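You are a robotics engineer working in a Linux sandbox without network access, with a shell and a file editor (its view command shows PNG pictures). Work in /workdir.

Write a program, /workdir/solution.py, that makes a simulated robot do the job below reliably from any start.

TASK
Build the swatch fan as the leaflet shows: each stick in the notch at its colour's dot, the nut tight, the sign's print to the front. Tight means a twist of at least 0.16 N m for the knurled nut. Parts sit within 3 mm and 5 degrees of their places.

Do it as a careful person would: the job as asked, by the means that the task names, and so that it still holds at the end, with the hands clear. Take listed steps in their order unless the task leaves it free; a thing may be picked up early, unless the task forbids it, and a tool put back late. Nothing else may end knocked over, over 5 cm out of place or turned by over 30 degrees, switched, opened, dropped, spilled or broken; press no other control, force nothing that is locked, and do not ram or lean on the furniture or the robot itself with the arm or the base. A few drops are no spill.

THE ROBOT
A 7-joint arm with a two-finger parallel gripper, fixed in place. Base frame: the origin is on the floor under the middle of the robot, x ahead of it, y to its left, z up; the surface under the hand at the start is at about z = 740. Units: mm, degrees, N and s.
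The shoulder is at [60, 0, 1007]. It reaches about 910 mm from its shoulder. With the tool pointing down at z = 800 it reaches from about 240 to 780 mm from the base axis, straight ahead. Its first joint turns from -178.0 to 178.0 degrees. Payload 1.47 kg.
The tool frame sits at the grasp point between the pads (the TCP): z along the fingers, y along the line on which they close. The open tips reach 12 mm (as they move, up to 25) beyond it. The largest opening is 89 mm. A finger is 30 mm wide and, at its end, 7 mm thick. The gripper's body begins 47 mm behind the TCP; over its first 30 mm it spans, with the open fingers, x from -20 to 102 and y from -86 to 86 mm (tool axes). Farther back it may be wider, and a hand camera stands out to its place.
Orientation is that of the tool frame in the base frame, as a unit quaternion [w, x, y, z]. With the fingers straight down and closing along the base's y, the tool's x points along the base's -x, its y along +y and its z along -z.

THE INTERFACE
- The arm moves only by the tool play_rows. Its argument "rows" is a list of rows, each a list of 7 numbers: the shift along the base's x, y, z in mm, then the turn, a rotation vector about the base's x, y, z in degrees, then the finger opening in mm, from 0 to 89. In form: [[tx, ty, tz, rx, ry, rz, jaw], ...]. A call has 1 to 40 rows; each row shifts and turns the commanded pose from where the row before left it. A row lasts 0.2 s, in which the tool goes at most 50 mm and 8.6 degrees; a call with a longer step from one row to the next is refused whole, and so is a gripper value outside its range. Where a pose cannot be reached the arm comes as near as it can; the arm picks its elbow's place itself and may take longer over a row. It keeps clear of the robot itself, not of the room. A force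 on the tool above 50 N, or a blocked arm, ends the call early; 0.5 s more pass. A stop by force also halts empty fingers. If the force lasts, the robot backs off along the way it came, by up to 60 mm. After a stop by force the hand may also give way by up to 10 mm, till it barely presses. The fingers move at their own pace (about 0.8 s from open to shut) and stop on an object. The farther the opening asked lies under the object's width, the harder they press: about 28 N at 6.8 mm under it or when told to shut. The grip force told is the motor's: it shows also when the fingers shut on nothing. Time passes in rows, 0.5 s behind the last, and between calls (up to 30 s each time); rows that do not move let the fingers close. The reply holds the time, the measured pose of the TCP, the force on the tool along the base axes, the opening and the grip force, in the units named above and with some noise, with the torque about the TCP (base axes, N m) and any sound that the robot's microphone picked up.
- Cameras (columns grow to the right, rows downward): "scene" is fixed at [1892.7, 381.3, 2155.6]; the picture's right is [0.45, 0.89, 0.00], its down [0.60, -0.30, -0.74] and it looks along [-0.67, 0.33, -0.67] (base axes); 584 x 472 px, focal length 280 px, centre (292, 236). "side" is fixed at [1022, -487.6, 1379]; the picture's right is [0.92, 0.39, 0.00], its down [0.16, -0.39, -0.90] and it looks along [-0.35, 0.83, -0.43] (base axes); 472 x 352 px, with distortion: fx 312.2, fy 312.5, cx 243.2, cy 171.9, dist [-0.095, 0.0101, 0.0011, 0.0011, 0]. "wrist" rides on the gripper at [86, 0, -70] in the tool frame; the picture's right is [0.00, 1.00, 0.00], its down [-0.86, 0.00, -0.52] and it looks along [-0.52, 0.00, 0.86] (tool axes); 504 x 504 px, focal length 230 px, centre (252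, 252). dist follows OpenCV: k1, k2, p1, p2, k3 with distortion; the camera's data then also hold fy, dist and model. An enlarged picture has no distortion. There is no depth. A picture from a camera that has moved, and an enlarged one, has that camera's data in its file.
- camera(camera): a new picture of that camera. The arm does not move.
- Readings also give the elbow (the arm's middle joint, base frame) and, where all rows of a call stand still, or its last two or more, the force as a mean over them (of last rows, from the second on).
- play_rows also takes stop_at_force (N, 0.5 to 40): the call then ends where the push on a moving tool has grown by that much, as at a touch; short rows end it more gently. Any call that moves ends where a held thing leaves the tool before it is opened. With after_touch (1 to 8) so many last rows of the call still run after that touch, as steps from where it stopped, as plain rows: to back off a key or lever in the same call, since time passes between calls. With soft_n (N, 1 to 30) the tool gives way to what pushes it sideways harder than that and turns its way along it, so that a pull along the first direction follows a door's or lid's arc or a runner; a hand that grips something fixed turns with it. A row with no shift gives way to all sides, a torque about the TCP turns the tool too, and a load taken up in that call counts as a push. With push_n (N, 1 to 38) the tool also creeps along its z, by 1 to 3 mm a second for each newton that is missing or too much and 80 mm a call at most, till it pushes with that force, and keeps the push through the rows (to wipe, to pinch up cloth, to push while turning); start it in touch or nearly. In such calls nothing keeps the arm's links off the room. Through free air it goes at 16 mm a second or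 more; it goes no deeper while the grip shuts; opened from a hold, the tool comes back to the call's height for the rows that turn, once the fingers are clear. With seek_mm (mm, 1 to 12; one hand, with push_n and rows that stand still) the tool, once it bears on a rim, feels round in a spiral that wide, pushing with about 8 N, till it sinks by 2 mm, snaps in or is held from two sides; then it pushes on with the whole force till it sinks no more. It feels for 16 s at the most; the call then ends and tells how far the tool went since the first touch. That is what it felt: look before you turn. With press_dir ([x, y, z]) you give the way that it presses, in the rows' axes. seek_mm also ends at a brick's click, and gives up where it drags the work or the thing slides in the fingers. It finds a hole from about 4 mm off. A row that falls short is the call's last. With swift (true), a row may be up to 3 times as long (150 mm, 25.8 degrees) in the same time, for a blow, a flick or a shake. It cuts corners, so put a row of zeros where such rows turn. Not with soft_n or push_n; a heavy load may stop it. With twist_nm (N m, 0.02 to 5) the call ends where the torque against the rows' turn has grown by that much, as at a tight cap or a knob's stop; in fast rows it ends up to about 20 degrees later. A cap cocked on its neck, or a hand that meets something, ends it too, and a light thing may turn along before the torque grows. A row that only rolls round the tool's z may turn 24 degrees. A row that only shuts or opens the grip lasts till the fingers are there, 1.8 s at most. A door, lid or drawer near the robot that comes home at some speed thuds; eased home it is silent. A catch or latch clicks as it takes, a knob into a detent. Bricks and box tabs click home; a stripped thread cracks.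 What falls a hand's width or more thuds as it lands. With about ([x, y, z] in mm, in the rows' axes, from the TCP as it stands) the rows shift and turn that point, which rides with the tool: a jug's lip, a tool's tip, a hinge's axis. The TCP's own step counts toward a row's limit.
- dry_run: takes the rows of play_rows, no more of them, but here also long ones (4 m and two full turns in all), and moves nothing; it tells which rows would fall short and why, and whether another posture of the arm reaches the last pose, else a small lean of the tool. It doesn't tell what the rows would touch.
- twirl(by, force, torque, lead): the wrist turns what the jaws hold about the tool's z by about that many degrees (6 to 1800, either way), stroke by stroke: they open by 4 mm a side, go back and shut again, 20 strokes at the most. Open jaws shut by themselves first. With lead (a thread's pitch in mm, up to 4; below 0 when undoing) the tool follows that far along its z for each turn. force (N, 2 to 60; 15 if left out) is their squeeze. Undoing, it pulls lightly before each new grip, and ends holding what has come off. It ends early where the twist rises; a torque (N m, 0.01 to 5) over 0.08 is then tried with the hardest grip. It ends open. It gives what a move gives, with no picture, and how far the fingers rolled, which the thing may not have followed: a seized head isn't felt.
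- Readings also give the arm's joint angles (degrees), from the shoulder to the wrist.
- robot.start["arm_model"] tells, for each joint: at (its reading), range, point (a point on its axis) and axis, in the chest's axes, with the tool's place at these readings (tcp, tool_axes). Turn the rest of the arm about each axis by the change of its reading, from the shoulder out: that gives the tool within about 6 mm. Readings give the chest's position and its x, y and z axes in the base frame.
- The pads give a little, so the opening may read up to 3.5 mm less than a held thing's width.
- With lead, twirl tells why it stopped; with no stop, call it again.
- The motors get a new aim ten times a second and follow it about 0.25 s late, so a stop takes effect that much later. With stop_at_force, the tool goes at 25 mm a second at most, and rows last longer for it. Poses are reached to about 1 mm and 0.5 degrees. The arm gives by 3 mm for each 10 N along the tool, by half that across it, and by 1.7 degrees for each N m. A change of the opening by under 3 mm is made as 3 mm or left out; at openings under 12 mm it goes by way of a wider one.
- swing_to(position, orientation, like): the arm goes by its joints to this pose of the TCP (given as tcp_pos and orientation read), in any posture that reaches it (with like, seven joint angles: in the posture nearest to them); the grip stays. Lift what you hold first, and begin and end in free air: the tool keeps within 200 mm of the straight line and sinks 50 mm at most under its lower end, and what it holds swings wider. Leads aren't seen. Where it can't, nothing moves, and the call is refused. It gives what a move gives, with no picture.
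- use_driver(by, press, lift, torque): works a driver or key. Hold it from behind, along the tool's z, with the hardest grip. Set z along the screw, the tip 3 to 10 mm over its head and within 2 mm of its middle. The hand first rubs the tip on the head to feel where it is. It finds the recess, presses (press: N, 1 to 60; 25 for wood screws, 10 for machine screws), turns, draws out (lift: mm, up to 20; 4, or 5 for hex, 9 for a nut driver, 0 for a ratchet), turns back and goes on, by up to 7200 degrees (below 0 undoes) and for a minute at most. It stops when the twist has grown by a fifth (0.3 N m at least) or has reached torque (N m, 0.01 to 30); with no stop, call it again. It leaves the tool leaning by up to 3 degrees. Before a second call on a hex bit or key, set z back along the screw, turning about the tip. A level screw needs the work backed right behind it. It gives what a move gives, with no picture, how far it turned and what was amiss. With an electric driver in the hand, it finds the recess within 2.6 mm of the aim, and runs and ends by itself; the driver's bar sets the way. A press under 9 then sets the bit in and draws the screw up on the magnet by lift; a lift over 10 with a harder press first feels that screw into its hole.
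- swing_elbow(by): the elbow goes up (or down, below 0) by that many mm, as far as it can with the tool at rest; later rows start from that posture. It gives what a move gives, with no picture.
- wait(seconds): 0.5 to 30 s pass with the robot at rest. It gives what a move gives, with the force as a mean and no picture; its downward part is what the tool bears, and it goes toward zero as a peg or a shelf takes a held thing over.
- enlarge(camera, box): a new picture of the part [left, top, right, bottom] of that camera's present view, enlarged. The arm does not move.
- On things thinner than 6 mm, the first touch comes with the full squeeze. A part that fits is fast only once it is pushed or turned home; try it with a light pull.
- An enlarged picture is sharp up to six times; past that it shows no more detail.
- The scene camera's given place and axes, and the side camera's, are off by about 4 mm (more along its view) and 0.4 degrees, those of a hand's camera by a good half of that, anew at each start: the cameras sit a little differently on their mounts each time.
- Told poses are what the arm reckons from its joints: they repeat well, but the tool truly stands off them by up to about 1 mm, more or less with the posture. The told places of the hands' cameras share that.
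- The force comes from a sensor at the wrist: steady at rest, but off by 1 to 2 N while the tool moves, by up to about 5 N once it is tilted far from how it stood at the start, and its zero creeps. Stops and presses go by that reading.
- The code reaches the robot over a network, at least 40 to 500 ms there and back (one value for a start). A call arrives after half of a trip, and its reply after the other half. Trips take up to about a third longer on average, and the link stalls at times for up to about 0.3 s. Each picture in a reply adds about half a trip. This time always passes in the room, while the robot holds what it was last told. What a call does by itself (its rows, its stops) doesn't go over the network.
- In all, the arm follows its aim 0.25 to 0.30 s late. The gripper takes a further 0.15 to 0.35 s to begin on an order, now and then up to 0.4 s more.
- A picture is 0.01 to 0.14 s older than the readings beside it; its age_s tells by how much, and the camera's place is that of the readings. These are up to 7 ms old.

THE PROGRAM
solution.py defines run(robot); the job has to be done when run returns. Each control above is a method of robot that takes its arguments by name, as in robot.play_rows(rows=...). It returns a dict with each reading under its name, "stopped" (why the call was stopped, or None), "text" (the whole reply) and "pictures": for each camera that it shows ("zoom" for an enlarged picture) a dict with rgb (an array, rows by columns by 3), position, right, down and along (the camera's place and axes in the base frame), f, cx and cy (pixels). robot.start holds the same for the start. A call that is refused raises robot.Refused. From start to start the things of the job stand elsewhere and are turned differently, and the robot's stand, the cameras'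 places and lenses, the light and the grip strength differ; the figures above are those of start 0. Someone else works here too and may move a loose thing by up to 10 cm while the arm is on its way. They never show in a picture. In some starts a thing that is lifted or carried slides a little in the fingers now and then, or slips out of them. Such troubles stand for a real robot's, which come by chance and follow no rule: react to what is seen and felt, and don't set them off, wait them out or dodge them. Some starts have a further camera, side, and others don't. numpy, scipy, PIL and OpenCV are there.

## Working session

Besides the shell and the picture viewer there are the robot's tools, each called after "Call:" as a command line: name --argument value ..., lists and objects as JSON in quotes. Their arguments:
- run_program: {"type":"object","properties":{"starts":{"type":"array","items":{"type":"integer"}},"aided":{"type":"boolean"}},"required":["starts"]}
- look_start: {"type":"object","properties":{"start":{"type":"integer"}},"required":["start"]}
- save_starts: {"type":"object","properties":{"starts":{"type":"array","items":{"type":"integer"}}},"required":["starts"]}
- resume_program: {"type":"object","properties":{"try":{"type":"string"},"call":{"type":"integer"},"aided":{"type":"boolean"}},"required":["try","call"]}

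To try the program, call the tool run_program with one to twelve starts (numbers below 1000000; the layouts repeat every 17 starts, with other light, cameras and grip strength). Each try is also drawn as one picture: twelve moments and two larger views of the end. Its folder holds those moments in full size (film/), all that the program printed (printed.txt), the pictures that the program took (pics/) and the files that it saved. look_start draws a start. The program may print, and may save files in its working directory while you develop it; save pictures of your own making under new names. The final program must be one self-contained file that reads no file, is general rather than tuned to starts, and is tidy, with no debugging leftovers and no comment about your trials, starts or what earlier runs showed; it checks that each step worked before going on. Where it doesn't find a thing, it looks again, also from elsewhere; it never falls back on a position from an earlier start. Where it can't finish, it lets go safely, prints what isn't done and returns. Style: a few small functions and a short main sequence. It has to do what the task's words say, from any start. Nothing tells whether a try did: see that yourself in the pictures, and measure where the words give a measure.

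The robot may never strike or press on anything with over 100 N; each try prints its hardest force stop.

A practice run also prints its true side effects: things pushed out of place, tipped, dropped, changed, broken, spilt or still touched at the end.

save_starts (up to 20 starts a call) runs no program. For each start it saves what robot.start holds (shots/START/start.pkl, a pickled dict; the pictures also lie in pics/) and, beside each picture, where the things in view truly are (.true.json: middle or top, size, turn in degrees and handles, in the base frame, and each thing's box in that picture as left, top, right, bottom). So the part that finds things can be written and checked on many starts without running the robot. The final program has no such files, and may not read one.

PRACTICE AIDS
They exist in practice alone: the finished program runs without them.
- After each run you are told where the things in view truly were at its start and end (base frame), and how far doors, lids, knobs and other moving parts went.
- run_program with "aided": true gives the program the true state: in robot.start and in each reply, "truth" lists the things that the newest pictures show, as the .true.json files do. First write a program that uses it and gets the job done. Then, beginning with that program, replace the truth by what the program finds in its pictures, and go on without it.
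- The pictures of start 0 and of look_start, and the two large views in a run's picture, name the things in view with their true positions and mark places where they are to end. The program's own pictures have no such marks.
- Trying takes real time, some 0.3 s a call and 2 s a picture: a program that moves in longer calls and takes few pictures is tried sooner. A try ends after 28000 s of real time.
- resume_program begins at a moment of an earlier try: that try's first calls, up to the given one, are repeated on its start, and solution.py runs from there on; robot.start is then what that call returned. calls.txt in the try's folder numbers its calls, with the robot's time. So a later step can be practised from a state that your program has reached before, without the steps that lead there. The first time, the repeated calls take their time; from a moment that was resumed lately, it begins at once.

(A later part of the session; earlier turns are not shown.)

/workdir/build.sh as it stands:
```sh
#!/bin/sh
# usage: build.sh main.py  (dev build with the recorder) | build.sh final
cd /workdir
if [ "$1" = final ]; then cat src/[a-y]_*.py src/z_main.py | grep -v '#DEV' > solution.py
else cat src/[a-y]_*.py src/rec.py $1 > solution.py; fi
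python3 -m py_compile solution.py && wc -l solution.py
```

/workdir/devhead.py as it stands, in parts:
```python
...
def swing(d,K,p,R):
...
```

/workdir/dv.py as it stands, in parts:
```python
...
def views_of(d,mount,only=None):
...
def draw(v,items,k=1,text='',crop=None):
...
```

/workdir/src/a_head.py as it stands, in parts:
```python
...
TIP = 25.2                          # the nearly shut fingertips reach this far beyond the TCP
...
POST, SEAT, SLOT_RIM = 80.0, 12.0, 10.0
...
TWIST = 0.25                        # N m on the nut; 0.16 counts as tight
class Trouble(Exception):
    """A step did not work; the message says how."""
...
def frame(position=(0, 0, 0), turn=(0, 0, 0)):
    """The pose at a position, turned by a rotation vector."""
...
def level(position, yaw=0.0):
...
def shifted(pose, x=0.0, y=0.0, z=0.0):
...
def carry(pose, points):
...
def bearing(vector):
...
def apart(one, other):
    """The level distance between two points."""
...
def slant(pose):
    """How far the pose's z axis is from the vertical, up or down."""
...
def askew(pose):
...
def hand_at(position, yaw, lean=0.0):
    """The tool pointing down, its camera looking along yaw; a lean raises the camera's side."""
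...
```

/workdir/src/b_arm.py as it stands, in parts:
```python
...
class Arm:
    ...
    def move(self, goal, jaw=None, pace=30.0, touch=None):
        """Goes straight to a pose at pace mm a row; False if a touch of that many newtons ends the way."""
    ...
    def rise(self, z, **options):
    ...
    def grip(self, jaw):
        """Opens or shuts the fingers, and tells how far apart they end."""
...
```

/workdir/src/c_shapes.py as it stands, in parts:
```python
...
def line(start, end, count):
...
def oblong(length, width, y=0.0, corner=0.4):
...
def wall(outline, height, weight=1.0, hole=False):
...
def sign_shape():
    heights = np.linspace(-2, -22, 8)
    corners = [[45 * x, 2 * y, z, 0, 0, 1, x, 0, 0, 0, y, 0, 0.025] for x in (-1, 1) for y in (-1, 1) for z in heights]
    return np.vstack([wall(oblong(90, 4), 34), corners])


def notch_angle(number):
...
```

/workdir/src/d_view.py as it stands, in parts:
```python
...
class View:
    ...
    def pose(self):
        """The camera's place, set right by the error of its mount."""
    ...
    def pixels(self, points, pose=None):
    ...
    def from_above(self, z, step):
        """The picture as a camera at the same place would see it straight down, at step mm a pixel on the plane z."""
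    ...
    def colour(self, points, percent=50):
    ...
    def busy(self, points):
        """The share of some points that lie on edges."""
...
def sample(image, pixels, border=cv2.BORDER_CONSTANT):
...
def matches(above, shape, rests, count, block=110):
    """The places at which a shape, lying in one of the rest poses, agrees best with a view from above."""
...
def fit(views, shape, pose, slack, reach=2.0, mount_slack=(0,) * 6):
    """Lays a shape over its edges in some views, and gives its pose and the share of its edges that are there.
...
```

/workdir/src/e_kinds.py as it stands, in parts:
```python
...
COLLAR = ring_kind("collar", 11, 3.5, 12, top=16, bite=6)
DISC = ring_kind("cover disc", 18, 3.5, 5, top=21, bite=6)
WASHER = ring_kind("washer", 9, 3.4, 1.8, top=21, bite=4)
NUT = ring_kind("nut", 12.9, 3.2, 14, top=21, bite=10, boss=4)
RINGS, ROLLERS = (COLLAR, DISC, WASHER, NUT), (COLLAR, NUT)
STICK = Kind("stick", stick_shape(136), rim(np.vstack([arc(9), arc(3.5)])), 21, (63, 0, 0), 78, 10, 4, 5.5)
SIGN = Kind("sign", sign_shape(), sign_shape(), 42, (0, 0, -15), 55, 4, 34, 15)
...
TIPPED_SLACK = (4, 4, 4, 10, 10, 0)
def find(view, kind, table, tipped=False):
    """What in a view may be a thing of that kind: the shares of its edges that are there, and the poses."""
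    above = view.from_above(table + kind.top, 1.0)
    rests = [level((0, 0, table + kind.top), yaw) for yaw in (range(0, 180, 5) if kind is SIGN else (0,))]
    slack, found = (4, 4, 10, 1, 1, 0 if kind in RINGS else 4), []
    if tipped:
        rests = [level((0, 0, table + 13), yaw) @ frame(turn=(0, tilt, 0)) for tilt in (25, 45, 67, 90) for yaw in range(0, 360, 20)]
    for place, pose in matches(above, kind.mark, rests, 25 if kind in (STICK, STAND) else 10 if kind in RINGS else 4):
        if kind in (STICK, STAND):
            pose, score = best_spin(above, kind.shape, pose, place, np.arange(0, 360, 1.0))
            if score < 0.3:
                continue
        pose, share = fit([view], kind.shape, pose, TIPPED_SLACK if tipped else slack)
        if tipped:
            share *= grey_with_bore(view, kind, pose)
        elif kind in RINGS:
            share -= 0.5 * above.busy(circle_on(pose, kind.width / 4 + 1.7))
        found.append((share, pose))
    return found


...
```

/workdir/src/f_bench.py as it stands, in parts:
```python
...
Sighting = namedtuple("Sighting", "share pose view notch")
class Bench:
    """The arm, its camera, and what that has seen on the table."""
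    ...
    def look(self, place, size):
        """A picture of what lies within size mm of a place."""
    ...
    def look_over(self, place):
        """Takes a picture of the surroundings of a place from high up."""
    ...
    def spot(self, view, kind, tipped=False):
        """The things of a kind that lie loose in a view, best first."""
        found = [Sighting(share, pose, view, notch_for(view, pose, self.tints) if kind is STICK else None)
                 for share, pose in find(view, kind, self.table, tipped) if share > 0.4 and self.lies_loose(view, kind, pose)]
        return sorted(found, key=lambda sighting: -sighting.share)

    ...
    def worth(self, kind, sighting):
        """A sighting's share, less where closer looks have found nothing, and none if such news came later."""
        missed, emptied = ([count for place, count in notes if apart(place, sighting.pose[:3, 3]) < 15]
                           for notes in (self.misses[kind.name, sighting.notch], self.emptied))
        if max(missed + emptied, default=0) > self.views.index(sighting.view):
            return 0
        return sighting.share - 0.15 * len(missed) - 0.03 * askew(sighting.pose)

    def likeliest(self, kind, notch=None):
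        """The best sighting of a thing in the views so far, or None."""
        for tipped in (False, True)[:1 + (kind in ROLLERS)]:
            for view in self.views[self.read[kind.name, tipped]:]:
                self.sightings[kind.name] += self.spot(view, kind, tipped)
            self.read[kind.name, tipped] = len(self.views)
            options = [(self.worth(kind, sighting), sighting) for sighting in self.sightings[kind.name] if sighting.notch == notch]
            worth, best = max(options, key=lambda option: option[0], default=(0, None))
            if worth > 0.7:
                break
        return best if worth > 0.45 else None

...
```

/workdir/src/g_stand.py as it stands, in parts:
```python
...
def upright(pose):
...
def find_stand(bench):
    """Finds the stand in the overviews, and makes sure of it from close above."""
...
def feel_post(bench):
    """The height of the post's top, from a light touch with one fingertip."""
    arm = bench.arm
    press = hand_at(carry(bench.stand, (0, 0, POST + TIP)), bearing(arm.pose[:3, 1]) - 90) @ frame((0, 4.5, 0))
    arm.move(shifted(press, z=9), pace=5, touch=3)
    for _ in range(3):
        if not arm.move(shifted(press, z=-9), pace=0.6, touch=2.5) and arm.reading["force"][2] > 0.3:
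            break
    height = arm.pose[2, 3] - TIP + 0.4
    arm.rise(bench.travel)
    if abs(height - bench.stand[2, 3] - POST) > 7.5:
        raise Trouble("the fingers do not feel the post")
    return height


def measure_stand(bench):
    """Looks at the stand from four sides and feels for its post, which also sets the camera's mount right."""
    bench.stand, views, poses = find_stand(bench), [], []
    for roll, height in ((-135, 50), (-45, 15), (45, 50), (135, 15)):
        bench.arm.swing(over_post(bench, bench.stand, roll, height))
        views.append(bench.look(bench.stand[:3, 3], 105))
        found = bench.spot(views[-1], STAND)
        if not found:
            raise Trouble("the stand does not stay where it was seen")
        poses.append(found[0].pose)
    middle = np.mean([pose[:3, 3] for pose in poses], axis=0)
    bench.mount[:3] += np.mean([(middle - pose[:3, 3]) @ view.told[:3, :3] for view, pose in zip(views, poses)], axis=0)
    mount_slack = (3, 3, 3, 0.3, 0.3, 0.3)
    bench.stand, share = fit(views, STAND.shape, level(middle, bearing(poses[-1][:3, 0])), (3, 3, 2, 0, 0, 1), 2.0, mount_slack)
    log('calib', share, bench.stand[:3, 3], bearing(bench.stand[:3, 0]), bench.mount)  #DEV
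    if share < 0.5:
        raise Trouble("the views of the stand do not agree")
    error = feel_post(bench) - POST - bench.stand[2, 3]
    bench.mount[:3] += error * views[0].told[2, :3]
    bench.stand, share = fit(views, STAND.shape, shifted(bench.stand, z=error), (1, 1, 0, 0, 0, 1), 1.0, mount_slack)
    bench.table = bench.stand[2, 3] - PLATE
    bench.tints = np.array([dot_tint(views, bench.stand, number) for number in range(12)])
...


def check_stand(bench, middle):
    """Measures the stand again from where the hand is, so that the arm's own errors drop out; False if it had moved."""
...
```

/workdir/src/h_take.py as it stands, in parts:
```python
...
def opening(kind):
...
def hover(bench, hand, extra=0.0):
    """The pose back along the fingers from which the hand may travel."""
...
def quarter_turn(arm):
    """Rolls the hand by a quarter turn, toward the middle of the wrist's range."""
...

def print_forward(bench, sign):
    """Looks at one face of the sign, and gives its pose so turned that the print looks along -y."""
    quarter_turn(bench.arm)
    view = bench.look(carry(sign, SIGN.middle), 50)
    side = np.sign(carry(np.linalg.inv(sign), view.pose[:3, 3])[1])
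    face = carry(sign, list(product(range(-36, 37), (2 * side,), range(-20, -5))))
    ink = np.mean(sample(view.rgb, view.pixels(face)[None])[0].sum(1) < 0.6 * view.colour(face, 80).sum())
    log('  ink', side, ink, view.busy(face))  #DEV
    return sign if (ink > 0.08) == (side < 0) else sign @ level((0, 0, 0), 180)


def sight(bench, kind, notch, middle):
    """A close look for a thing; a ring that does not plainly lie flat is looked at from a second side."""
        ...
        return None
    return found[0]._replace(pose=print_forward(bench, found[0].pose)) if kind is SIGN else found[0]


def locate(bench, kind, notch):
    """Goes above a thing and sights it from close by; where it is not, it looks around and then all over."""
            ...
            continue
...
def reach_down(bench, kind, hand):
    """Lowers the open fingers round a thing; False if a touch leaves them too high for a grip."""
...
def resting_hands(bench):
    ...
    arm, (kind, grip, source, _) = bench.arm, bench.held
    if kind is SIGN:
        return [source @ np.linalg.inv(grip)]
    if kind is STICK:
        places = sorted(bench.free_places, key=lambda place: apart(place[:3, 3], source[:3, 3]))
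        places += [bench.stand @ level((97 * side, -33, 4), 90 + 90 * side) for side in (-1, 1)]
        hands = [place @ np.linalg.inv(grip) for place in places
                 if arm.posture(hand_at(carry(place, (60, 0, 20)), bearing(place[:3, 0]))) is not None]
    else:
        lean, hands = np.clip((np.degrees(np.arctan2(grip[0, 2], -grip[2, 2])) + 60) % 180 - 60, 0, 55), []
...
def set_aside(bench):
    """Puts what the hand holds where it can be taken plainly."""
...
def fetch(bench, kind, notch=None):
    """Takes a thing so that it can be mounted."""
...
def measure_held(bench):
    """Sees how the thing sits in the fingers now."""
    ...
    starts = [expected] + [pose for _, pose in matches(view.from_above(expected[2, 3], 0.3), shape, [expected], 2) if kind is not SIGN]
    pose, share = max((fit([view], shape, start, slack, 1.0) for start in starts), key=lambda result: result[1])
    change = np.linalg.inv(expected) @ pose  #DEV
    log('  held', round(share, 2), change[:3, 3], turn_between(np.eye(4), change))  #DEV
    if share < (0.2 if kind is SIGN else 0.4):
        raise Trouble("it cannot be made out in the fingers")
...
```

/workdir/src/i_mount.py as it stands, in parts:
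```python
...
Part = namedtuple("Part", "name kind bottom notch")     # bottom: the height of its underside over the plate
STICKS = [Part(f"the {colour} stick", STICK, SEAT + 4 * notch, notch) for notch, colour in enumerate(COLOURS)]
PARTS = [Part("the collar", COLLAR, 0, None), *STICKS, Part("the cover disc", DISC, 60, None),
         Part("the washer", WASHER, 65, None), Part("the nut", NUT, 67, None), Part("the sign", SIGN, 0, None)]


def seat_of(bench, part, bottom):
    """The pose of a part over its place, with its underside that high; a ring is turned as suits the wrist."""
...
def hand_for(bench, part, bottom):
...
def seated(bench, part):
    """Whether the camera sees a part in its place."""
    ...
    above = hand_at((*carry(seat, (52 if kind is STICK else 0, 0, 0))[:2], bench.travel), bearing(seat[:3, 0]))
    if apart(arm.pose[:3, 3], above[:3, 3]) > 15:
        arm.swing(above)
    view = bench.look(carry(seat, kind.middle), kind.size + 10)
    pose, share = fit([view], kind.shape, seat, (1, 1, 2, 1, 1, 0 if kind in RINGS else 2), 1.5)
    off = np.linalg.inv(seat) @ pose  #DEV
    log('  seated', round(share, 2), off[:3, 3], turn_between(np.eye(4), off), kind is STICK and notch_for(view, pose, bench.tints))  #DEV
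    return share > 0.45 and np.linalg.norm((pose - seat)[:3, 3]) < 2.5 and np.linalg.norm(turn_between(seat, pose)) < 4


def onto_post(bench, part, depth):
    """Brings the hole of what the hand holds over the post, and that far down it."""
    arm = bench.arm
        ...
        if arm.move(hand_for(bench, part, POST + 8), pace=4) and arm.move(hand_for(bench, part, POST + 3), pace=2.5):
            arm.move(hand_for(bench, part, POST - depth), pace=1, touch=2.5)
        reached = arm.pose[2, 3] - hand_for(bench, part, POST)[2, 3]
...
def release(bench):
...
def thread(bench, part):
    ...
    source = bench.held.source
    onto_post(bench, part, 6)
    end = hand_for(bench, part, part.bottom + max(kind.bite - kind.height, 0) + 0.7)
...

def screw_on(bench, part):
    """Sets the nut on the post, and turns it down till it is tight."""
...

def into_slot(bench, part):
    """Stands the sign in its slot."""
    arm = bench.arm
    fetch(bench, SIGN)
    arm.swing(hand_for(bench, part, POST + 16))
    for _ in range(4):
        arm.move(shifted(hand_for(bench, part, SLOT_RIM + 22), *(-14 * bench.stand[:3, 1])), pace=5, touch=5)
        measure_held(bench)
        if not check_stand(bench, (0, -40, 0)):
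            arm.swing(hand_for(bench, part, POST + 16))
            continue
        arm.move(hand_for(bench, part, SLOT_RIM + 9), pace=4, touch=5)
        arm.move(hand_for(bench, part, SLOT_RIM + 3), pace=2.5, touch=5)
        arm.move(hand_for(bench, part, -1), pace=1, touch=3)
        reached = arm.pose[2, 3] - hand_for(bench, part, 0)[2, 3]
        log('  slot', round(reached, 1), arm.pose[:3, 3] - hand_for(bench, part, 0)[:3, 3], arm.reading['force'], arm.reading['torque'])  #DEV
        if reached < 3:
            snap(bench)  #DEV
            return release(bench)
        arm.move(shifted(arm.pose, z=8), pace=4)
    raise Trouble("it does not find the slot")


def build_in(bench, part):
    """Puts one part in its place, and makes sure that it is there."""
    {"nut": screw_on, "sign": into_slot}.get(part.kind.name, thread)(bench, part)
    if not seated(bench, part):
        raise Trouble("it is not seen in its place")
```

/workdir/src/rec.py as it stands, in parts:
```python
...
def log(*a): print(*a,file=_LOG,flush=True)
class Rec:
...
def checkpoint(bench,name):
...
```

View /workdir/v/a.png

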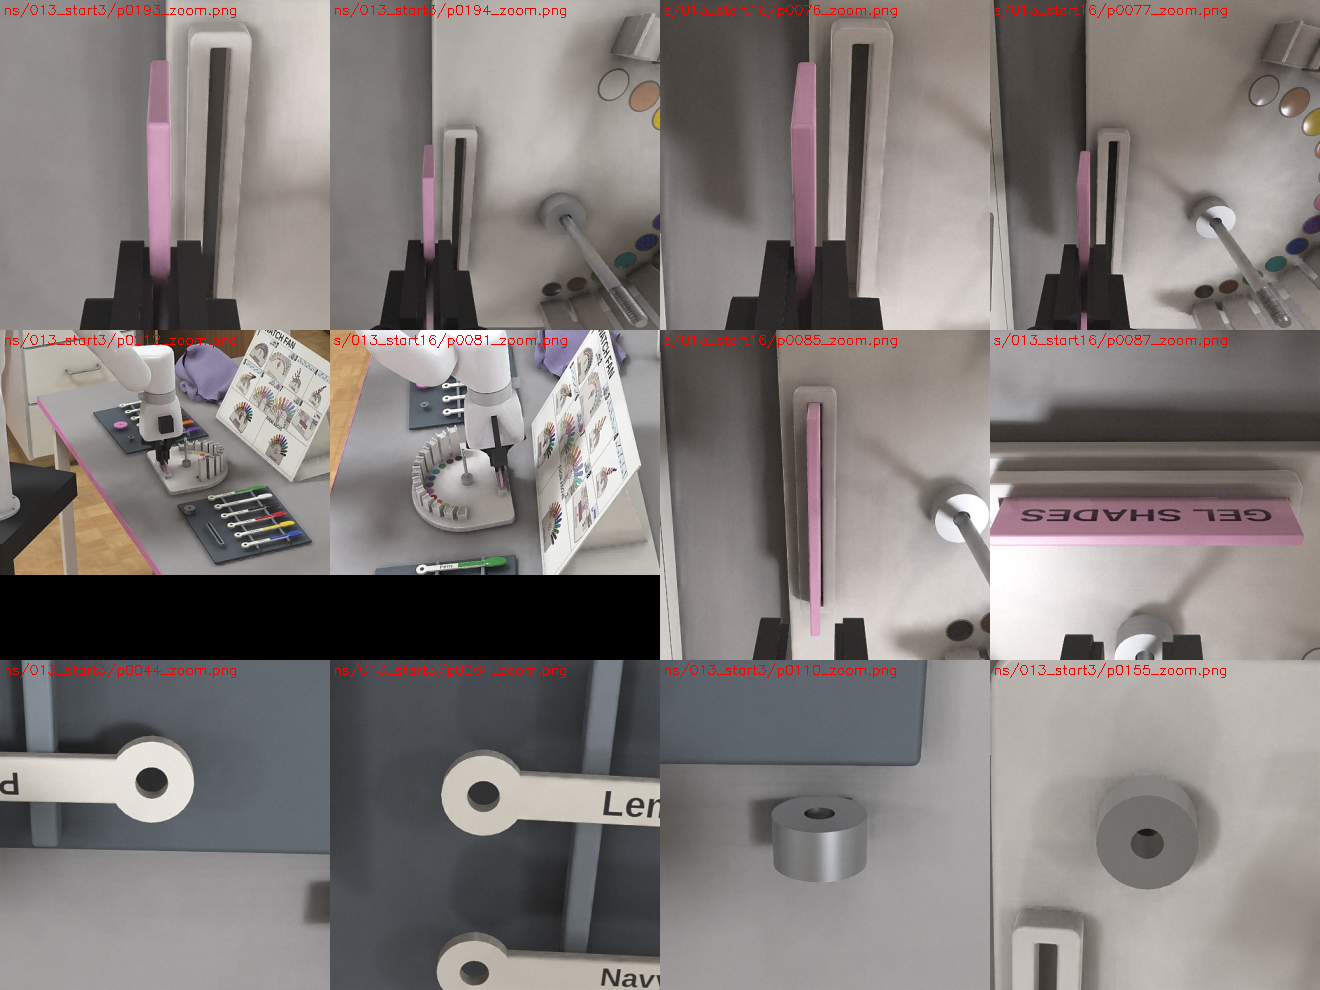

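```bash
cd /workdir; python3 - <<'EOF'
def sub(p,a,b,n=1):
    s=open(p).read(); assert a in s,(p,a); open(p,'w').write(s.replace(a,b) if n==0 else s.replace(a,b,n))
sub('src/c_shapes.py','''    return np.vstack([wall(oblong(90, 4), 34), corners])''','''    ends = np.vstack([line((45, -1.5), (45, 1.5), 5), line((-45, 1.5), (-45, -1.5), 5)])
    return np.vstack([wall(oblong(90, 4), 34), wall(ends, 34, 0.4), corners])''')
sub('src/h_take.py','''def print_forward(bench, sign):
    """Looks at one face of the sign, and gives its pose so turned that the print looks along -y."""
    quarter_turn(bench.arm)
    view = bench.look(carry(sign, SIGN.middle), 50)
''','''def print_forward(bench, sign, end_view):
    """Looks at one face of the sign, and gives its pose so turned that the print looks along -y."""
    quarter_turn(bench.arm)
    view = bench.look(carry(sign, SIGN.middle), 60)
    sign, share = max((fit([end_view, view], SIGN.shape, sign @ frame((x, 0, 0)), (2, 1, 2, 1, 1, 1)) for x in (0, -3, 3)),
                      key=lambda result: result[1])
    if share < 0.4:
        raise Trouble("two views of it do not agree")
''')
sub('src/h_take.py',"log('  ink', side, ink, view.busy(face))","log('  ink', side, round(ink, 2), round(share, 2), sign[:3, 3], round(bearing(sign[:3, 0]), 1))")
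sub('src/h_take.py','ink > 0.08','ink > 0.06')
sub('src/h_take.py','print_forward(bench, found[0].pose))','print_forward(bench, found[0].pose, views[0]))')
s=open('src/h_take.py').read(); a=s.index('    if kind is SIGN:\n        view, slack'); b=s.index('    pose, share = max((fit([view], shape, start')
s=s[:a]+'''    if kind is SIGN:
        view, slack = bench.look(carry(expected, (30 * np.sign(grip[0, 0]), 0, -8)), 32), (1.5, 0.7, 1.5, 0.3, 0.5, 0.3)
        starts = [expected @ frame((x, 0, z)) for x in (0, -2, 2) for z in (0, -4)]
    else:
        view = bench.look(carry(expected, (6 if kind is STICK else 0, 0, 0)), kind.width / 2 + 16)
        slack = (2, 1, 2, 0, 2, 0.7 if kind is STICK else 0)
        starts = [expected] + [pose for _, pose in matches(view.from_above(expected[2, 3], 0.3), shape, [expected], 2)]
'''+s[b:]
s=s.replace('(0.2 if kind is SIGN else 0.4)','0.35')
open('src/h_take.py','w').write(s)

sub('src/f_bench.py','''        return sighting.share - 0.15 * len(missed) - 0.03 * askew(sighting.pose)
''','''        eye = kind in RINGS and any(stick.share > 0.6 and apart(stick.pose[:3, 3], sighting.pose[:3, 3]) < 15
                                    for stick in self.sighted(STICK))
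        return sighting.share - 0.15 * len(missed) - 0.25 * eye - 0.03 * askew(sighting.pose)

    def sighted(self, kind, tipped=False):
        """The sightings of a kind in all the views so far."""
        for view in self.views[self.read[kind.name, tipped]:]:
            self.sightings[kind.name] += self.spot(view, kind, tipped)
        self.read[kind.name, tipped] = len(self.views)
        return self.sightings[kind.name]
''')
sub('src/f_bench.py','''            for view in self.views[self.read[kind.name, tipped]:]:
                self.sightings[kind.name] += self.spot(view, kind, tipped)
            self.read[kind.name, tipped] = len(self.views)
            options = [(self.worth(kind, sighting), sighting) for sighting in self.sightings[kind.name] if''','''            options = [(self.worth(kind, sighting), sighting) for sighting in self.sighted(kind, tipped) if''')
sub('src/f_bench.py','''"""A sighting's share, less where closer looks have found nothing, and none if such news came later."""''','''"""A sighting's share: less where closer looks found nothing or a stick's eye may be meant, none if it is out of date."""''')

sub('src/g_stand.py','''    bench.stand, views, poses = find_stand(bench), [], []
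''','''    bench.mount[:] = 0
    bench.stand, views, poses = find_stand(bench), [], []
    bench.last_place = bench.stand[:3, 3]
''')
sub('src/g_stand.py','''        if not found:
            raise Trouble("the stand does not stay where it was seen")
''','''        if not found or apart(found[0].pose[:3, 3], bench.stand[:3, 3]) > 20:
            bench.emptied.append((bench.stand[:3, 3], len(bench.views)))
            raise Trouble("it is no longer where it was seen")
''')
sub('src/g_stand.py','the views of the stand do not agree','the views of it do not agree')
sub('src/g_stand.py','the fingers do not feel the post','the fingers do not feel its post')

s=open('src/i_mount.py').read()
a=s.index('def screw_on'); s=s[:a]+'''def into_slot(bench, part):
    """Stands the sign in its slot; where it meets the rim, it tries a little farther along."""
    arm = bench.arm
    fetch(bench, SIGN)
    for along in (0, 0, 1.2, -1.2, 0, 2.4, -2.4):
        if arm.pose[2, 3] > bench.travel - 10:
            arm.swing(hand_for(bench, part, POST + 16))
        arm.move(shifted(hand_for(bench, part, SLOT_RIM + 22), *(-14 * bench.stand[:3, 1])), pace=5, touch=5)
        measure_held(bench)
        if not check_stand(bench, (0, -40, 0)):
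            continue
        for bottom, pace, touch in ((SLOT_RIM + 9, 4, 5), (SLOT_RIM + 3, 2.5, 5), (-1, 1, 3)):
            arm.move(shifted(hand_for(bench, part, bottom), *(along * bench.stand[:3, 0])), pace=pace, touch=touch)
        left = arm.pose[2, 3] - hand_for(bench, part, 0)[2, 3]
        log('  slot', round(left, 1), arm.pose[:3, 3] - hand_for(bench, part, 0)[:3, 3], arm.reading['force'], arm.reading['torque'])  #DEV
        if left < 5:
            return release(bench)
        arm.move(shifted(arm.pose, z=8), pace=4)
    raise Trouble("it does not find the slot")


def build_in(bench, part):
    """Puts one part in its place, and makes sure that it is there."""
    dropped_there = bench.last_place is not None and not bench.held and apart(bench.last_place, bench.stand[:3, 3]) < 90
    if not (dropped_there and seated(bench, part)):
        (into_slot if part.kind is SIGN else thread)(bench, part)
        if not seated(bench, part):
            raise Trouble("it is not seen in its place")
    bench.fanned += part.kind is STICK


def tighten(bench, nut):
    """Turns the nut down the post till the wrist feels the twist, and sees that it has come down on the washer."""
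    arm, tight = bench.arm, nut._replace(bottom=NUT_DOWN)
    bottom = next((bottom for bottom in (nut.bottom, nut.bottom - 3, NUT_DOWN) if seated(bench, nut._replace(bottom=bottom))), None)
    if bottom is None:
        raise Trouble("the nut is not seen on the post")
    seat = seat_of(bench, nut, bottom)
    hand = hand_at(carry(seat, (0, 0, TIP - NUT.bite + 1)), bearing(seat[:3, 0]))
    arm.swing(hover(bench, hand))
    arm.grip(opening(NUT))
    if not reach_down(bench, NUT, hand):
        raise Trouble("something is in the fingers' way")
    for _ in range(5):
        arm.reading = bench.robot.twirl(by=1800, force=15, torque=TWIST, lead=1.0)
        if stop := arm.reading["stopped"]:
            break
    arm.grip(opening(NUT))
    arm.rise(bench.travel)
    if "torque asked for" not in str(stop):
        raise Trouble(stop or "the twist does not rise")
    if not seated(bench, tight):
        raise Trouble("the nut is not seen down on the washer")


'''
s=s.replace('''PARTS = [Part("the collar", COLLAR, 0, None), *STICKS, Part("the cover disc", DISC, 60, None),
         Part("the washer", WASHER, 65, None), Part("the nut", NUT, 67, None), Part("the sign", SIGN, 0, None)]
''','''STACK = [Part("the collar", COLLAR, 0, None), *STICKS, Part("the cover disc", DISC, 60, None),
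         Part("the washer", WASHER, 65, None), Part("the nut", NUT, 74, None)]
NUT_DOWN = 67.2
''')
s=s.replace('''def onto_post(bench, part, depth):
    """Brings the hole of what the hand holds over the post, and that far down it."""''','''def onto_post(bench, part):
    """Brings the hole of what the hand holds over the post, and a little way down it."""''').replace('POST - depth','POST - 6').replace('onto_post(bench, part, 6)','onto_post(bench, part)')
s=s.replace('''    if apart(arm.pose[:3, 3], above[:3, 3]) > 15:''','''    if np.linalg.norm((arm.pose - above)[:3, 3]) > 15:''')
open('src/i_mount.py','w').write(s)
EOF
cat > src/j_run.py <<'EOF'
# ------------------------------------------------------------------ the job

def recover(bench):
    """After a trouble: gets clear, sets down what the fingers still hold, and looks where that is now."""
    arm, held = bench.arm, bench.held
    if held and arm.reading["grip_width"] < arm.jaw + 0.7:
        bench.last_place, bench.held = carry(arm.pose @ held.grip, held.kind.middle), None
    arm.rise(bench.travel + 20)
    if bench.held and held.kind is not SIGN:
        set_aside(bench)
    if bench.last_place is not None and not bench.held:
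        bench.look_over(bench.last_place)


def attempt(bench, name, step, *details):
    """Does a step, and begins it anew after a trouble; False if it never works."""
    bench.last_place, bench.shunned = None, []
    log('==', name)  #DEV
    for again in range(6):
        try:
            if again:
                recover(bench)
            step(bench, *details)
            checkpoint(bench, name)  #DEV
            return True
        except (Trouble, bench.robot.Refused) as trouble:
            print(f"Trouble with {name}: {trouble}")
            log('TROUBLE', name, trouble)  #DEV
    return False


def leave(bench):
    """Sets down what the hand still holds, and takes the open hand up and clear."""
    try:
        if bench.held:
            bench.arm.rise(bench.travel + 20)
            set_aside(bench)
    except (Trouble, bench.robot.Refused) as trouble:
        print(f"Trouble with setting a part down: {trouble}")
    bench.arm.rise(bench.travel + 80)
    if not bench.held:
        bench.arm.grip(89)


EOF
cat > src/z_main.py <<'EOF'
def run(robot):
    robot = Rec(robot)  #DEV
    bench = Bench(robot)
    steps = [("the stand", measure_stand), *[(part.name, build_in, part) for part in STACK],
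             ("tightening the nut", tighten, STACK[-1]), ("the sign", build_in, Part("the sign", SIGN, 0, None))]
    while steps and attempt(bench, *steps[0]):
        steps.pop(0)
    leave(bench)
    print("Not done: " + ", ".join(step[0] for step in steps) if steps else "The swatch fan is built.")
EOF
./build.sh src/z_main.py
cat > t13.py <<'EOF'
from dv import *
for d,mount,pairs in (('013_start3',[1.51,-0.71,0.42,-0.09,-0.12,-0.06],(182,184)),('013_start16',[4.43,-1.26,-1.15,0.02,-0.14,-0.11],(65,67))):
    vs=views_of('runs/'+d,np.array(mount),pairs); a,b=(vs[n] for n in pairs)
    s,p=max(find(a,SIGN,740),key=lambda r:r[0]); print(s,p[:3,3])
    for x in (0,-3,3):
        q,s=fit([a,b],SIGN.shape,p@frame((x,0,0)),(2,1,2,1,1,1)); print(x,round(s,3),q[:3,3],bearing(q[:3,0]),slant(q))
    ims=[draw(v,[(SIGN.shape,q)],1) for v in (a,b)]
# seated false-alarm rates: the next part's seat, in the picture taken after the one before
vs=views_of('runs/011_start16',np.array([4.6,-1.69,-0.8,-0.03,-0.17,-0.11]),(62,90,110,148,170,208,230,254,294,314,334,356,377,398,418))
class B: pass
b=B(); b.stand=level((544.78,312.97,753.7),143.47)
for k,(n,v) in enumerate(vs.items()):
    out=[]
    for part in STACK[k:k+2]:
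        seat=b.stand@level((0,0,part.bottom+part.kind.height),notch_angle(part.notch or 0))
        p,s=fit([v],part.kind.shape,seat,(1,1,2,1,1,0 if part.kind in RINGS else 2),1.5); out.append((part.name,round(float(s),2),round(float(np.linalg.norm((p-seat)[:3,3])),1)))
    print(n,out)
EOF
python3 t13.py
```

```text
1200 solution.py
0.6931362765474463 [610.99  35.6  783.3 ]
0 0.539 [611.13  35.44 782.43] 131.78860440922975 0.3732874937188742
-3 0.539 [611.16  35.4  782.46] 131.78592332906365 0.4211536083826126
3 0.878 [608.87  37.98 782.63] 131.71549423830172 0.7499587513308339
0.7174858379206077 [719.78  -3.55 791.33]
0 0.471 [720.14  -3.88 789.89] 136.8462800607983 1.7830670857435367
-3 0.488 [723.47  -7.   789.05] 136.9436979037062 1.1440086167865562
3 0.438 [718.36  -2.22 789.09] 136.86180900841984 1.6740393675451386
62 [('the collar', 0.81, 1.3), ('the white stick', 0.14, 1.0)]
90 [('the white stick', 0.81, 0.3), ('the beige stick', 0.51, 3.0)]
110 [('the beige stick', 0.82, 0.3), ('the yellow stick', 0.48, 2.8)]
148 [('the yellow stick', 0.81, 0.4), ('the orange stick', 0.48, 3.2)]
170 [('the orange stick', 0.81, 0.5), ('the red stick', 0.46, 3.2)]
208 [('the red stick', 0.81, 0.1), ('the pink stick', 0.46, 3.0)]
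230 [('the pink stick', 0.79, 0.8), ('the purple stick', 0.44, 3.2)]
254 [('the purple stick', 0.58, 1.3), ('the blue stick', 0.42, 2.8)]
294 [('the blue stick', 0.71, 0.7), ('the teal stick', 0.4, 4.0)]
314 [('the teal stick', 0.65, 1.1), ('the green stick', 0.4, 2.9)]
334 [('the green stick', 0.73, 1.0), ('the brown stick', 0.39, 2.1)]
356 [('the brown stick', 0.71, 1.4), ('the black stick', 0.26, 1.1)]
377 [('the black stick', 0.57, 1.6), ('the cover disc', 0.19, 0.6)]
398 [('the cover disc', 0.71, 0.9), ('the washer', 0.23, 0.8)]
418 [('the washer', 0.62, 1.0), ('the nut', 0.15, 1.0)]
```

```bash
cd /workdir; python3 - <<'EOF'
def sub(p,a,b,n=1):
    s=open(p).read(); assert a in s,(p,a); open(p,'w').write(s.replace(a,b) if n==0 else s.replace(a,b,n))
s=open('src/h_take.py').read(); a=s.index('def print_forward'); b=s.index('def locate')
s=s[:a]+'''def print_forward(view, sign):
    """The sign's pose so turned that its print looks along -y, from a view of one of its faces."""
    side = np.sign(carry(np.linalg.inv(sign), view.pose[:3, 3])[1])
    face = carry(sign, list(product(range(-36, 37), (2 * side,), range(-20, -5))))
    ink = np.mean(sample(view.rgb, view.pixels(face)[None])[0].sum(1) < 0.6 * view.colour(face, 80).sum())
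    log('  ink', side, round(ink, 2))  #DEV
    return sign if (ink > 0.06) == (side < 0) else sign @ level((0, 0, 0), 180)


def sight(bench, kind, notch, middle):
    """A close look for a thing; the sign, and a ring that does not plainly lie flat, are also looked at from a second side."""
    views = [bench.look(middle, kind.size + 16)]
    found = [close for close in bench.spot(views[0], kind) if close.notch == notch]
    if kind is SIGN or (kind in ROLLERS and not (found and found[0].share > 0.78)):
        quarter_turn(bench.arm)
        views.append(bench.look(middle, kind.size + 16))
        guesses = [guess.pose for view in views for tipped in {False, kind in ROLLERS} for guess in bench.spot(view, kind, tipped)]
        fits = [fit(views, kind.shape, guess, (3, 3, 3, 1, 1, 2) if kind is SIGN else TIPPED_SLACK) for guess in guesses]
        found = [Sighting(share, pose, views[0], None) for pose, share in sorted(fits, key=lambda result: -result[1])]
    log('sight', kind.name, notch, middle, [(round(f.share, 2), f.pose[:3, 3], round(bearing(f.pose[:3, 0]), 1), round(slant(f.pose))) for f in found[:2]])  #DEV
    if not found or found[0].share < 0.55:
        bench.views += views
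        return None
    return found[0]._replace(pose=upright(print_forward(views[1], found[0].pose))) if kind is SIGN else found[0]


'''+s[b:]
open('src/h_take.py','w').write(s)
sub('src/e_kinds.py','slack, found = (4, 4, 10, 1, 1, 0 if kind in RINGS else 4), []','slack, found = (4, 4, 1 if kind is SIGN else 10, 1, 1, 0 if kind in RINGS else 4), []')
sub('src/i_mount.py','''    pose, share = fit([view], kind.shape, seat, (1, 1, 2, 1, 1, 0 if kind in RINGS else 2), 1.5)''','''    shape = kind.shape[kind.shape[:, 0] > 12] if kind is STICK else kind.shape      # the eye below would pass for a stick's own
    pose, share = fit([view], shape, seat, (1, 1, 1, 1, 1, 0 if kind in RINGS else 2), 1.5)''')
EOF
cat > t13.py <<'EOF'
from dv import *
for d,mount,pairs in (('013_start3',[1.51,-0.71,0.42,-0.09,-0.12,-0.06],(182,184)),('013_start16',[4.43,-1.26,-1.15,0.02,-0.14,-0.11],(65,67)),('013_start7',[1.24,-3.84,-0.56,-0.21,0.2,0.11],range(96,102))):
    vs=list(views_of('runs/'+d,np.array(mount),pairs).values())[:2]
    for v in vs:
        for s,p in find(v,SIGN,740):
            q,t=fit(vs,SIGN.shape,p,(3,3,3,1,1,2)); print(d,v.n,round(s,2),p[:3,3],round(t,2),q[:3,3],round(bearing(q[:3,0]),1),round(slant(q),1))
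vs=views_of('runs/011_start16',np.array([4.6,-1.69,-0.8,-0.03,-0.17,-0.11]),(62,90,110,148,170,208,230,254,294,314,334,356,377,398,418))
class B: pass
b=B(); b.stand=level((544.78,312.97,753.7),143.47)
for k,(n,v) in enumerate(vs.items()):
    out=[]
    for part in STACK[k:k+2]:
        seat=b.stand@level((0,0,part.bottom+part.kind.height),notch_angle(part.notch or 0)); kind=part.kind
        p,s=fit([v],kind.shape[kind.shape[:, 0] > 12] if kind is STICK else kind.shape,seat,(1,1,1,1,1,0 if part.kind in RINGS else 2),1.5); out.append((part.name,round(float(s),2),round(float(np.linalg.norm((p-seat)[:3,3])),1)))
    print(n,out)
EOF
python3 t13.py
```

```text
013_start3 182 0.34 [607.73  44.09 781.9 ] 0.39 [607.9   44.67 782.14] 132.2 0.8
013_start3 182 0.69 [611.15  35.4  782.08] 0.54 [611.13  35.43 782.42] 131.8 0.3
013_start3 182 0.14 [634.41  42.97 782.02] 0.14 [634.08  42.93 782.35] 101.7 0.4
013_start3 182 0.36 [676.75  32.06 781.99] 0.21 [677.33  31.52 781.67] 37.0 0.1
013_start3 184 0.47 [608.68  37.49 781.08] 0.92 [608.89  37.98 782.67] 131.7 1.6
013_start16 65 0.66 [727.81 -11.24 782.1 ] 0.62 [728.01 -11.43 781.31] 136.8 1.9
013_start16 65 0.56 [721.14  -4.97 782.03] 0.6 [721.24  -5.07 781.33] 136.8 1.9
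013_start16 65 0.38 [793.65  -9.29 782.11] 0.24 [794.68 -10.27 781.04] 39.6 0.4
013_start16 65 0.34 [744.47  62.53 782.05] 0.17 [744.47  62.56 782.04] 136.8 0.3
013_start16 67 0.74 [726.23  -9.36 781.88] 0.83 [726.15  -9.73 781.2 ] 136.7 2.0
013_start7 98 0.48 [ 377.48 -363.    782.08] 0.33 [ 377.13 -363.06  782.48] 83.7 1.8
013_start7 98 0.34 [ 376.33 -372.98  780.36] 0.29 [ 376.37 -372.82  779.74] 82.8 2.5
013_start7 98 0.42 [ 424.63 -326.22  782.  ] 0.3 [ 424.69 -325.47  780.79] 0.1 0.9
013_start7 98 0.43 [ 422.12 -367.68  782.03] 0.36 [ 422.23 -366.51  779.49] -2.2 0.9
013_start7 100 0.77 [ 376.79 -360.71  781.02] 0.89 [ 375.45 -361.41  778.67] 86.2 2.1
62 [('the collar', 0.81, 1.3), ('the white stick', 0.02, 0.1)]
90 [('the white stick', 0.8, 0.2), ('the beige stick', 0.21, 0.6)]
110 [('the beige stick', 0.84, 0.3), ('the yellow stick', 0.21, 0.4)]
148 [('the yellow stick', 0.83, 0.5), ('the orange stick', 0.17, 0.2)]
170 [('the orange stick', 0.86, 0.6), ('the red stick', 0.14, 0.1)]
208 [('the red stick', 0.82, 0.4), ('the pink stick', 0.15, 0.7)]
230 [('the pink stick', 0.87, 0.6), ('the purple stick', 0.13, 0.1)]
254 [('the purple stick', 0.48, 1.2), ('the blue stick', 0.09, 0.4)]
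294 [('the blue stick', 0.76, 0.5), ('the teal stick', 0.07, 0.1)]
314 [('the teal stick', 0.71, 1.0), ('the green stick', 0.07, 0.3)]
334 [('the green stick', 0.87, 1.0), ('the brown stick', 0.08, 0.2)]
356 [('the brown stick', 0.78, 0.7), ('the black stick', 0.09, 0.3)]
377 [('the black stick', 0.57, 1.0), ('the cover disc', 0.18, 0.6)]
398 [('the cover disc', 0.72, 0.8), ('the washer', 0.21, 0.6)]
418 [('the washer', 0.62, 1.0), ('the nut', 0.18, 1.2)]
```

```bash
cd /workdir; sed -i 's/return share > 0.45 and np.linalg.norm((pose - seat)/return share > 0.35 and np.linalg.norm((pose - seat)/' src/i_mount.py; sed -i 's/if share > 0.4 and self.lies_loose/if share > 0.3 and self.lies_loose/' src/f_bench.py; sed -i 's/if not found or apart(found\[0\].pose\[:3, 3\], bench.stand\[:3, 3\]) > 20:/if not found or found[0].share < 0.45 or apart(found[0].pose[:3, 3], bench.stand[:3, 3]) > 20:/' src/g_stand.py; ./build.sh src/z_main.py
```

```text
1195 solution.py
```

Call:
run_program --starts '[1,22,25,28]'

```text
start 1: the program ran to its end; ended at 363 s after 176 calls; force stops 1, the hardest at 50 N; side effects: none; picture: runs/014_start1/film.png
truly, at the start (base frame, mm): swatch fan stand middle [482.0, 333.0, 787.0], turned -49.0 degrees; spacer collar middle [422.0, 580.0, 746.0], turned -108.0 degrees; white swatch stick middle [652.0, 144.0, 760.0], turned -25.0 degrees; beige swatch stick middle [273.0, 549.0, 760.0], turned -48.0 degrees; yellow swatch stick middle [774.0, 87.0, 760.0], turned -25.0 degrees; orange swatch stick middle [333.0, 482.0, 760.0], turned -48.0 degrees; red swatch stick middle [733.0, 106.0, 760.0], turned -25.0 degrees; pink swatch stick middle [212.0, 615.0, 760.0], turned -48.0 degrees; purple swatch stick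 middle [363.0, 448.0, 760.0], turned -48.0 degrees; blue swatch stick middle [815.0, 68.0, 760.0], turned -25.0 degrees; teal swatch stick middle [243.0, 582.0, 760.0], turned -48.0 degrees; green swatch stick middle [611.0, 164.0, 760.0], turned -25.0 degrees; brown swatch stick middle [303.0, 515.0, 760.0], turned -48.0 degrees; black swatch stick middle [693.0, 125.0, 760.0], turned -25.0 degrees; cover disc middle [207.0, 458.0, 759.0], turned -48.0 degrees; steel washer middle [260.0, 399.0, 761.0], turned -48.0 degrees
truly, at the end (base frame, mm): swatch fan stand middle [482.0, 333.0, 787.0], turned -49.0 degrees; spacer collar middle [471.0, 324.0, 760.0], turned 106.0 degrees; white swatch stick middle [648.0, 147.0, 760.0], turned -25.0 degrees; yellow swatch stick middle [774.0, 87.0, 760.0], turned -25.0 degrees; orange swatch stick middle [333.0, 482.0, 760.0], turned -48.0 degrees; red swatch stick middle [733.0, 106.0, 760.0], turned -25.0 degrees; purple swatch stick middle [363.0, 448.0, 760.0], turned -48.0 degrees; blue swatch stick middle [815.0, 68.0, 760.0], turned -25.0 degrees; green swatch stick middle [611.0, 164.0, 760.0], turned -25.0 degrees; brown swatch stick middle [303.0, 515.0, 760.0], turned -48.0 degrees; black swatch stick middle [693.0, 125.0, 760.0], turned -25.0 degrees; shade sign middle [703.0, 0.0, 765.0], turned -25.0 degrees; knurled nut middle [599.0, 49.0, 755.0], turned -25.0 degrees; right swatch fan board middle [701.0, 91.0, 750.0], turned -25.0 degrees; swatch fan leaflet middle [756.0, 483.0, 873.0], turned -31.0 degrees
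Trouble with the collar: the fingers missed it
Trouble with the white stick: the fingers missed it
Trouble with the white stick: the fingers missed it
Trouble with the white stick: the fingers missed it
Trouble with the white stick: the fingers missed it
Trouble with the white stick: the fingers missed it
Trouble with the white stick: the fingers missed it
Not done: the white stick, the beige stick, the yellow stick, the orange stick, the red stick, the pink stick, the purple stick, the blue stick, the teal stick, the green stick, the brown stick, the black stick, the cover disc, the washer, the nut, tightening the nut, the sign

start 22: the program ran to its end; ended at 1144 s after 479 calls; force stops 0; side effects: none; picture: runs/014_start22/film.png
truly, at the start (base frame, mm): swatch fan stand middle [528.0, 294.0, 787.0], turned 26.0 degrees; spacer collar middle [184.0, 553.0, 746.0], turned 140.0 degrees; white swatch stick middle [730.0, 159.0, 760.0], turned -42.0 degrees; beige swatch stick middle [371.0, 567.0, 760.0], turned -44.0 degrees; yellow swatch stick middle [830.0, 68.0, 760.0], turned -42.0 degrees; orange swatch stick middle [436.0, 505.0, 760.0], turned -44.0 degrees; red swatch stick middle [797.0, 98.0, 760.0], turned -42.0 degrees; pink swatch stick middle [306.0, 630.0, 760.0], turned -44.0 degrees; purple swatch stick middle [468.0, 474.0, 760.0], turned -44.0 degrees; blue swatch stick middle [864.0, 38.0, 760.0], turned -42.0 degrees; teal swatch stick middle [339.0, 599.0, 760.0], turned -44.0 degrees; green swatch stick middle [696.0, 189.0, 760.0], turned -42.0 degrees; brown swatch stick middle [404.0, 536.0, 760.0], turned -44.0 degrees; black swatch stick middle [763.0, 129.0, 760.0], turned -42.0 degrees; cover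 disc middle [311.0, 473.0, 759.0], turned -44.0 degrees; steel washer middle [369.0, 418.0, 761.0], turned -44.0 degrees
truly, at the end (base frame, mm): swatch fan stand middle [527.0, 294.0, 787.0], turned 26.0 degrees; spacer collar middle [533.0, 281.0, 760.0], turned -176.0 degrees; white swatch stick middle [472.0, 264.0, 769.0], turned 106.0 degrees; beige swatch stick middle [470.0, 279.0, 773.0], turned 91.0 degrees; yellow swatch stick middle [472.0, 295.0, 777.0], turned 77.0 degrees; orange swatch stick middle [478.0, 310.0, 781.0], turned 62.0 degrees; red swatch stick middle [487.0, 324.0, 785.0], turned 48.0 degrees; pink swatch stick middle [498.0, 334.0, 790.0], turned 33.0 degrees; purple swatch stick middle [513.0, 341.0, 794.0], turned 19.0 degrees; blue swatch stick middle [528.0, 345.0, 798.0], turned 4.0 degrees; teal swatch stick middle [545.0, 344.0, 802.0], turned -11.0 degrees; green swatch stick middle [560.0, 338.0, 806.0], turned -25.0 degrees; brown swatch stick middle [574.0, 331.0, 810.0], turned -40.0 degrees; black swatch stick middle [585.0, 318.0, 814.0], turned -54.0 degrees; cover disc middle [533.0, 281.0, 816.0], turned 45.0 degrees; steel washer middle [533.0, 281.0, 819.0], turned -132.0 degrees
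The swatch fan is built.

start 25: the program ran to its end; ended at 768 s after 553 calls; force stops 0; side effects: none; picture: runs/014_start25/film.png
truly, at the start (base frame, mm): swatch fan stand middle [418.0, 338.0, 787.0], turned -51.0 degrees; spacer collar middle [130.0, 515.0, 746.0], turned -25.0 degrees; white swatch stick middle [650.0, 220.0, 760.0], turned -59.0 degrees; beige swatch stick middle [259.0, 603.0, 760.0], turned -45.0 degrees; yellow swatch stick middle [720.0, 104.0, 760.0], turned -59.0 degrees; orange swatch stick middle [323.0, 539.0, 760.0], turned -45.0 degrees; red swatch stick middle [697.0, 143.0, 760.0], turned -59.0 degrees; pink swatch stick middle [196.0, 666.0, 760.0], turned -45.0 degrees; purple swatch stick middle [355.0, 507.0, 760.0], turned -45.0 degrees; blue swatch stick middle [744.0, 66.0, 760.0], turned -59.0 degrees; teal swatch stick middle [227.0, 634.0, 760.0], turned -45.0 degrees; green swatch stick middle [627.0, 259.0, 760.0], turned -59.0 degrees; brown swatch stick middle [291.0, 571.0, 760.0], turned -45.0 degrees; black swatch stick middle [674.0, 182.0, 760.0], turned -59.0 degrees; cover disc middle [198.0, 509.0, 759.0], turned -45.0 degrees; steel washer middle [254.0, 453.0, 761.0], turned -45.0 degrees
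truly, at the end (base frame, mm): swatch fan stand middle [417.0, 338.0, 787.0], turned -51.0 degrees; white swatch stick middle [376.0, 385.0, 770.0], turned 29.0 degrees; beige swatch stick middle [391.0, 391.0, 774.0], turned 14.0 degrees; yellow swatch stick middle [406.0, 393.0, 778.0], turned 0.0 degrees; orange swatch stick middle [423.0, 391.0, 782.0], turned -15.0 degrees; red swatch stick middle [693.0, 151.0, 762.0], turned 120.0 degrees; pink swatch stick middle [196.0, 666.0, 760.0], turned -45.0 degrees; purple swatch stick middle [355.0, 507.0, 760.0], turned -45.0 degrees; blue swatch stick middle [744.0, 66.0, 760.0], turned -59.0 degrees; teal swatch stick middle [228.0, 634.0, 760.0], turned -45.0 degrees; green swatch stick middle [627.0, 259.0, 760.0], turned -59.0 degrees; brown swatch stick middle [291.0, 571.0, 760.0], turned -45.0 degrees; black swatch stick middle [674.0, 182.0, 760.0], turned -59.0 degrees; shade sign middle [612.0, 71.0, 765.0], turned -59.0 degrees; knurled nut middle [553.0, 170.0, 755.0], turned -59.0 degrees
Trouble with the white stick: it does not go down to its place
Trouble with the white stick: something is in the fingers' way
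Trouble with the white stick: something is in the fingers' way
Trouble with the white stick: something is in the fingers' way
Trouble with the white stick: the fingers missed it
Trouble with the red stick: the fingers missed it
Trouble with the red stick: it is not to be found within reach
Trouble with the red stick: it is not to be found within reach
Trouble with the red stick: it is not to be found within reach
Trouble with the red stick: it is not to be found within reach
Trouble with the red stick: it is not to be found within reach
Not done: the red stick, the pink stick, the purple stick, the blue stick, the teal stick, the green stick, the brown stick, the black stick, the cover disc, the washer, the nut, tightening the nut, the sign

start 28: the program ran to its end; ended at 1771 s after 867 calls; force stops 0; side effects: none; picture: runs/014_start28/film.png
truly, at the start (base frame, mm): swatch fan stand middle [386.0, 329.0, 787.0], turned -139.0 degrees; spacer collar middle [138.0, 437.0, 746.0], turned 96.0 degrees; white swatch stick middle [573.0, 217.0, 760.0], turned -32.0 degrees; beige swatch stick middle [200.0, 605.0, 760.0], turned -49.0 degrees; yellow swatch stick middle [687.0, 144.0, 760.0], turned -32.0 degrees; orange swatch stick middle [260.0, 537.0, 760.0], turned -49.0 degrees; red swatch stick middle [649.0, 168.0, 760.0], turned -32.0 degrees; pink swatch stick middle [141.0, 672.0, 760.0], turned -49.0 degrees; purple swatch stick middle [290.0, 503.0, 760.0], turned -49.0 degrees; blue swatch stick middle [725.0, 120.0, 760.0], turned -32.0 degrees; teal swatch stick middle [171.0, 638.0, 760.0], turned -49.0 degrees; green swatch stick middle [535.0, 241.0, 760.0], turned -32.0 degrees; brown swatch stick middle [230.0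, 571.0, 760.0], turned -49.0 degrees; black swatch stick middle [611.0, 193.0, 760.0], turned -32.0 degrees; cover disc middle [133.0, 515.0, 759.0], turned -49.0 degrees; shade sign middle [605.0, 67.0, 765.0], turned -32.0 degrees
truly, at the end (base frame, mm): swatch fan stand middle [385.0, 330.0, 787.0], turned -138.0 degrees; white swatch stick middle [430.0, 374.0, 769.0], turned -58.0 degrees; beige swatch stick middle [436.0, 359.0, 773.0], turned -73.0 degrees; yellow swatch stick middle [440.0, 343.0, 777.0], turned -87.0 degrees; orange swatch stick middle [438.0, 327.0, 781.0], turned -102.0 degrees; red swatch stick middle [433.0, 312.0, 786.0], turned -116.0 degrees; pink swatch stick middle [424.0, 299.0, 790.0], turned -131.0 degrees; purple swatch stick middle [412.0, 288.0, 794.0], turned -145.0 degrees; blue swatch stick middle [397.0, 280.0, 798.0], turned -160.0 degrees; teal swatch stick middle [382.0, 276.0, 802.0], turned -175.0 degrees; green swatch stick middle [366.0, 277.0, 806.0], turned 171.0 degrees; brown swatch stick middle [350.0, 282.0, 810.0], turned 157.0 degrees; black swatch stick middle [337.0, 289.0, 814.0], turned 142.0 degrees; cover disc middle [376.0, 340.0, 816.0], turned -74.0 degrees; shade sign middle [605.0, 67.0, 765.0], turned -32.0 degrees; knurled nut middle [376.0, 340.0, 828.0], turned 58.0 degrees
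Trouble with the cover disc: it cannot be made out in the fingers
Trouble with the sign: it is not to be found within reach
Trouble with the sign: it is not to be found within reach
Trouble with the sign: it is not to be found within reach
Trouble with the sign: it is not to be found within reach
Trouble with the sign: it is not to be found within reach
Trouble with the sign: the arm did not get there
Not done: the sign
```

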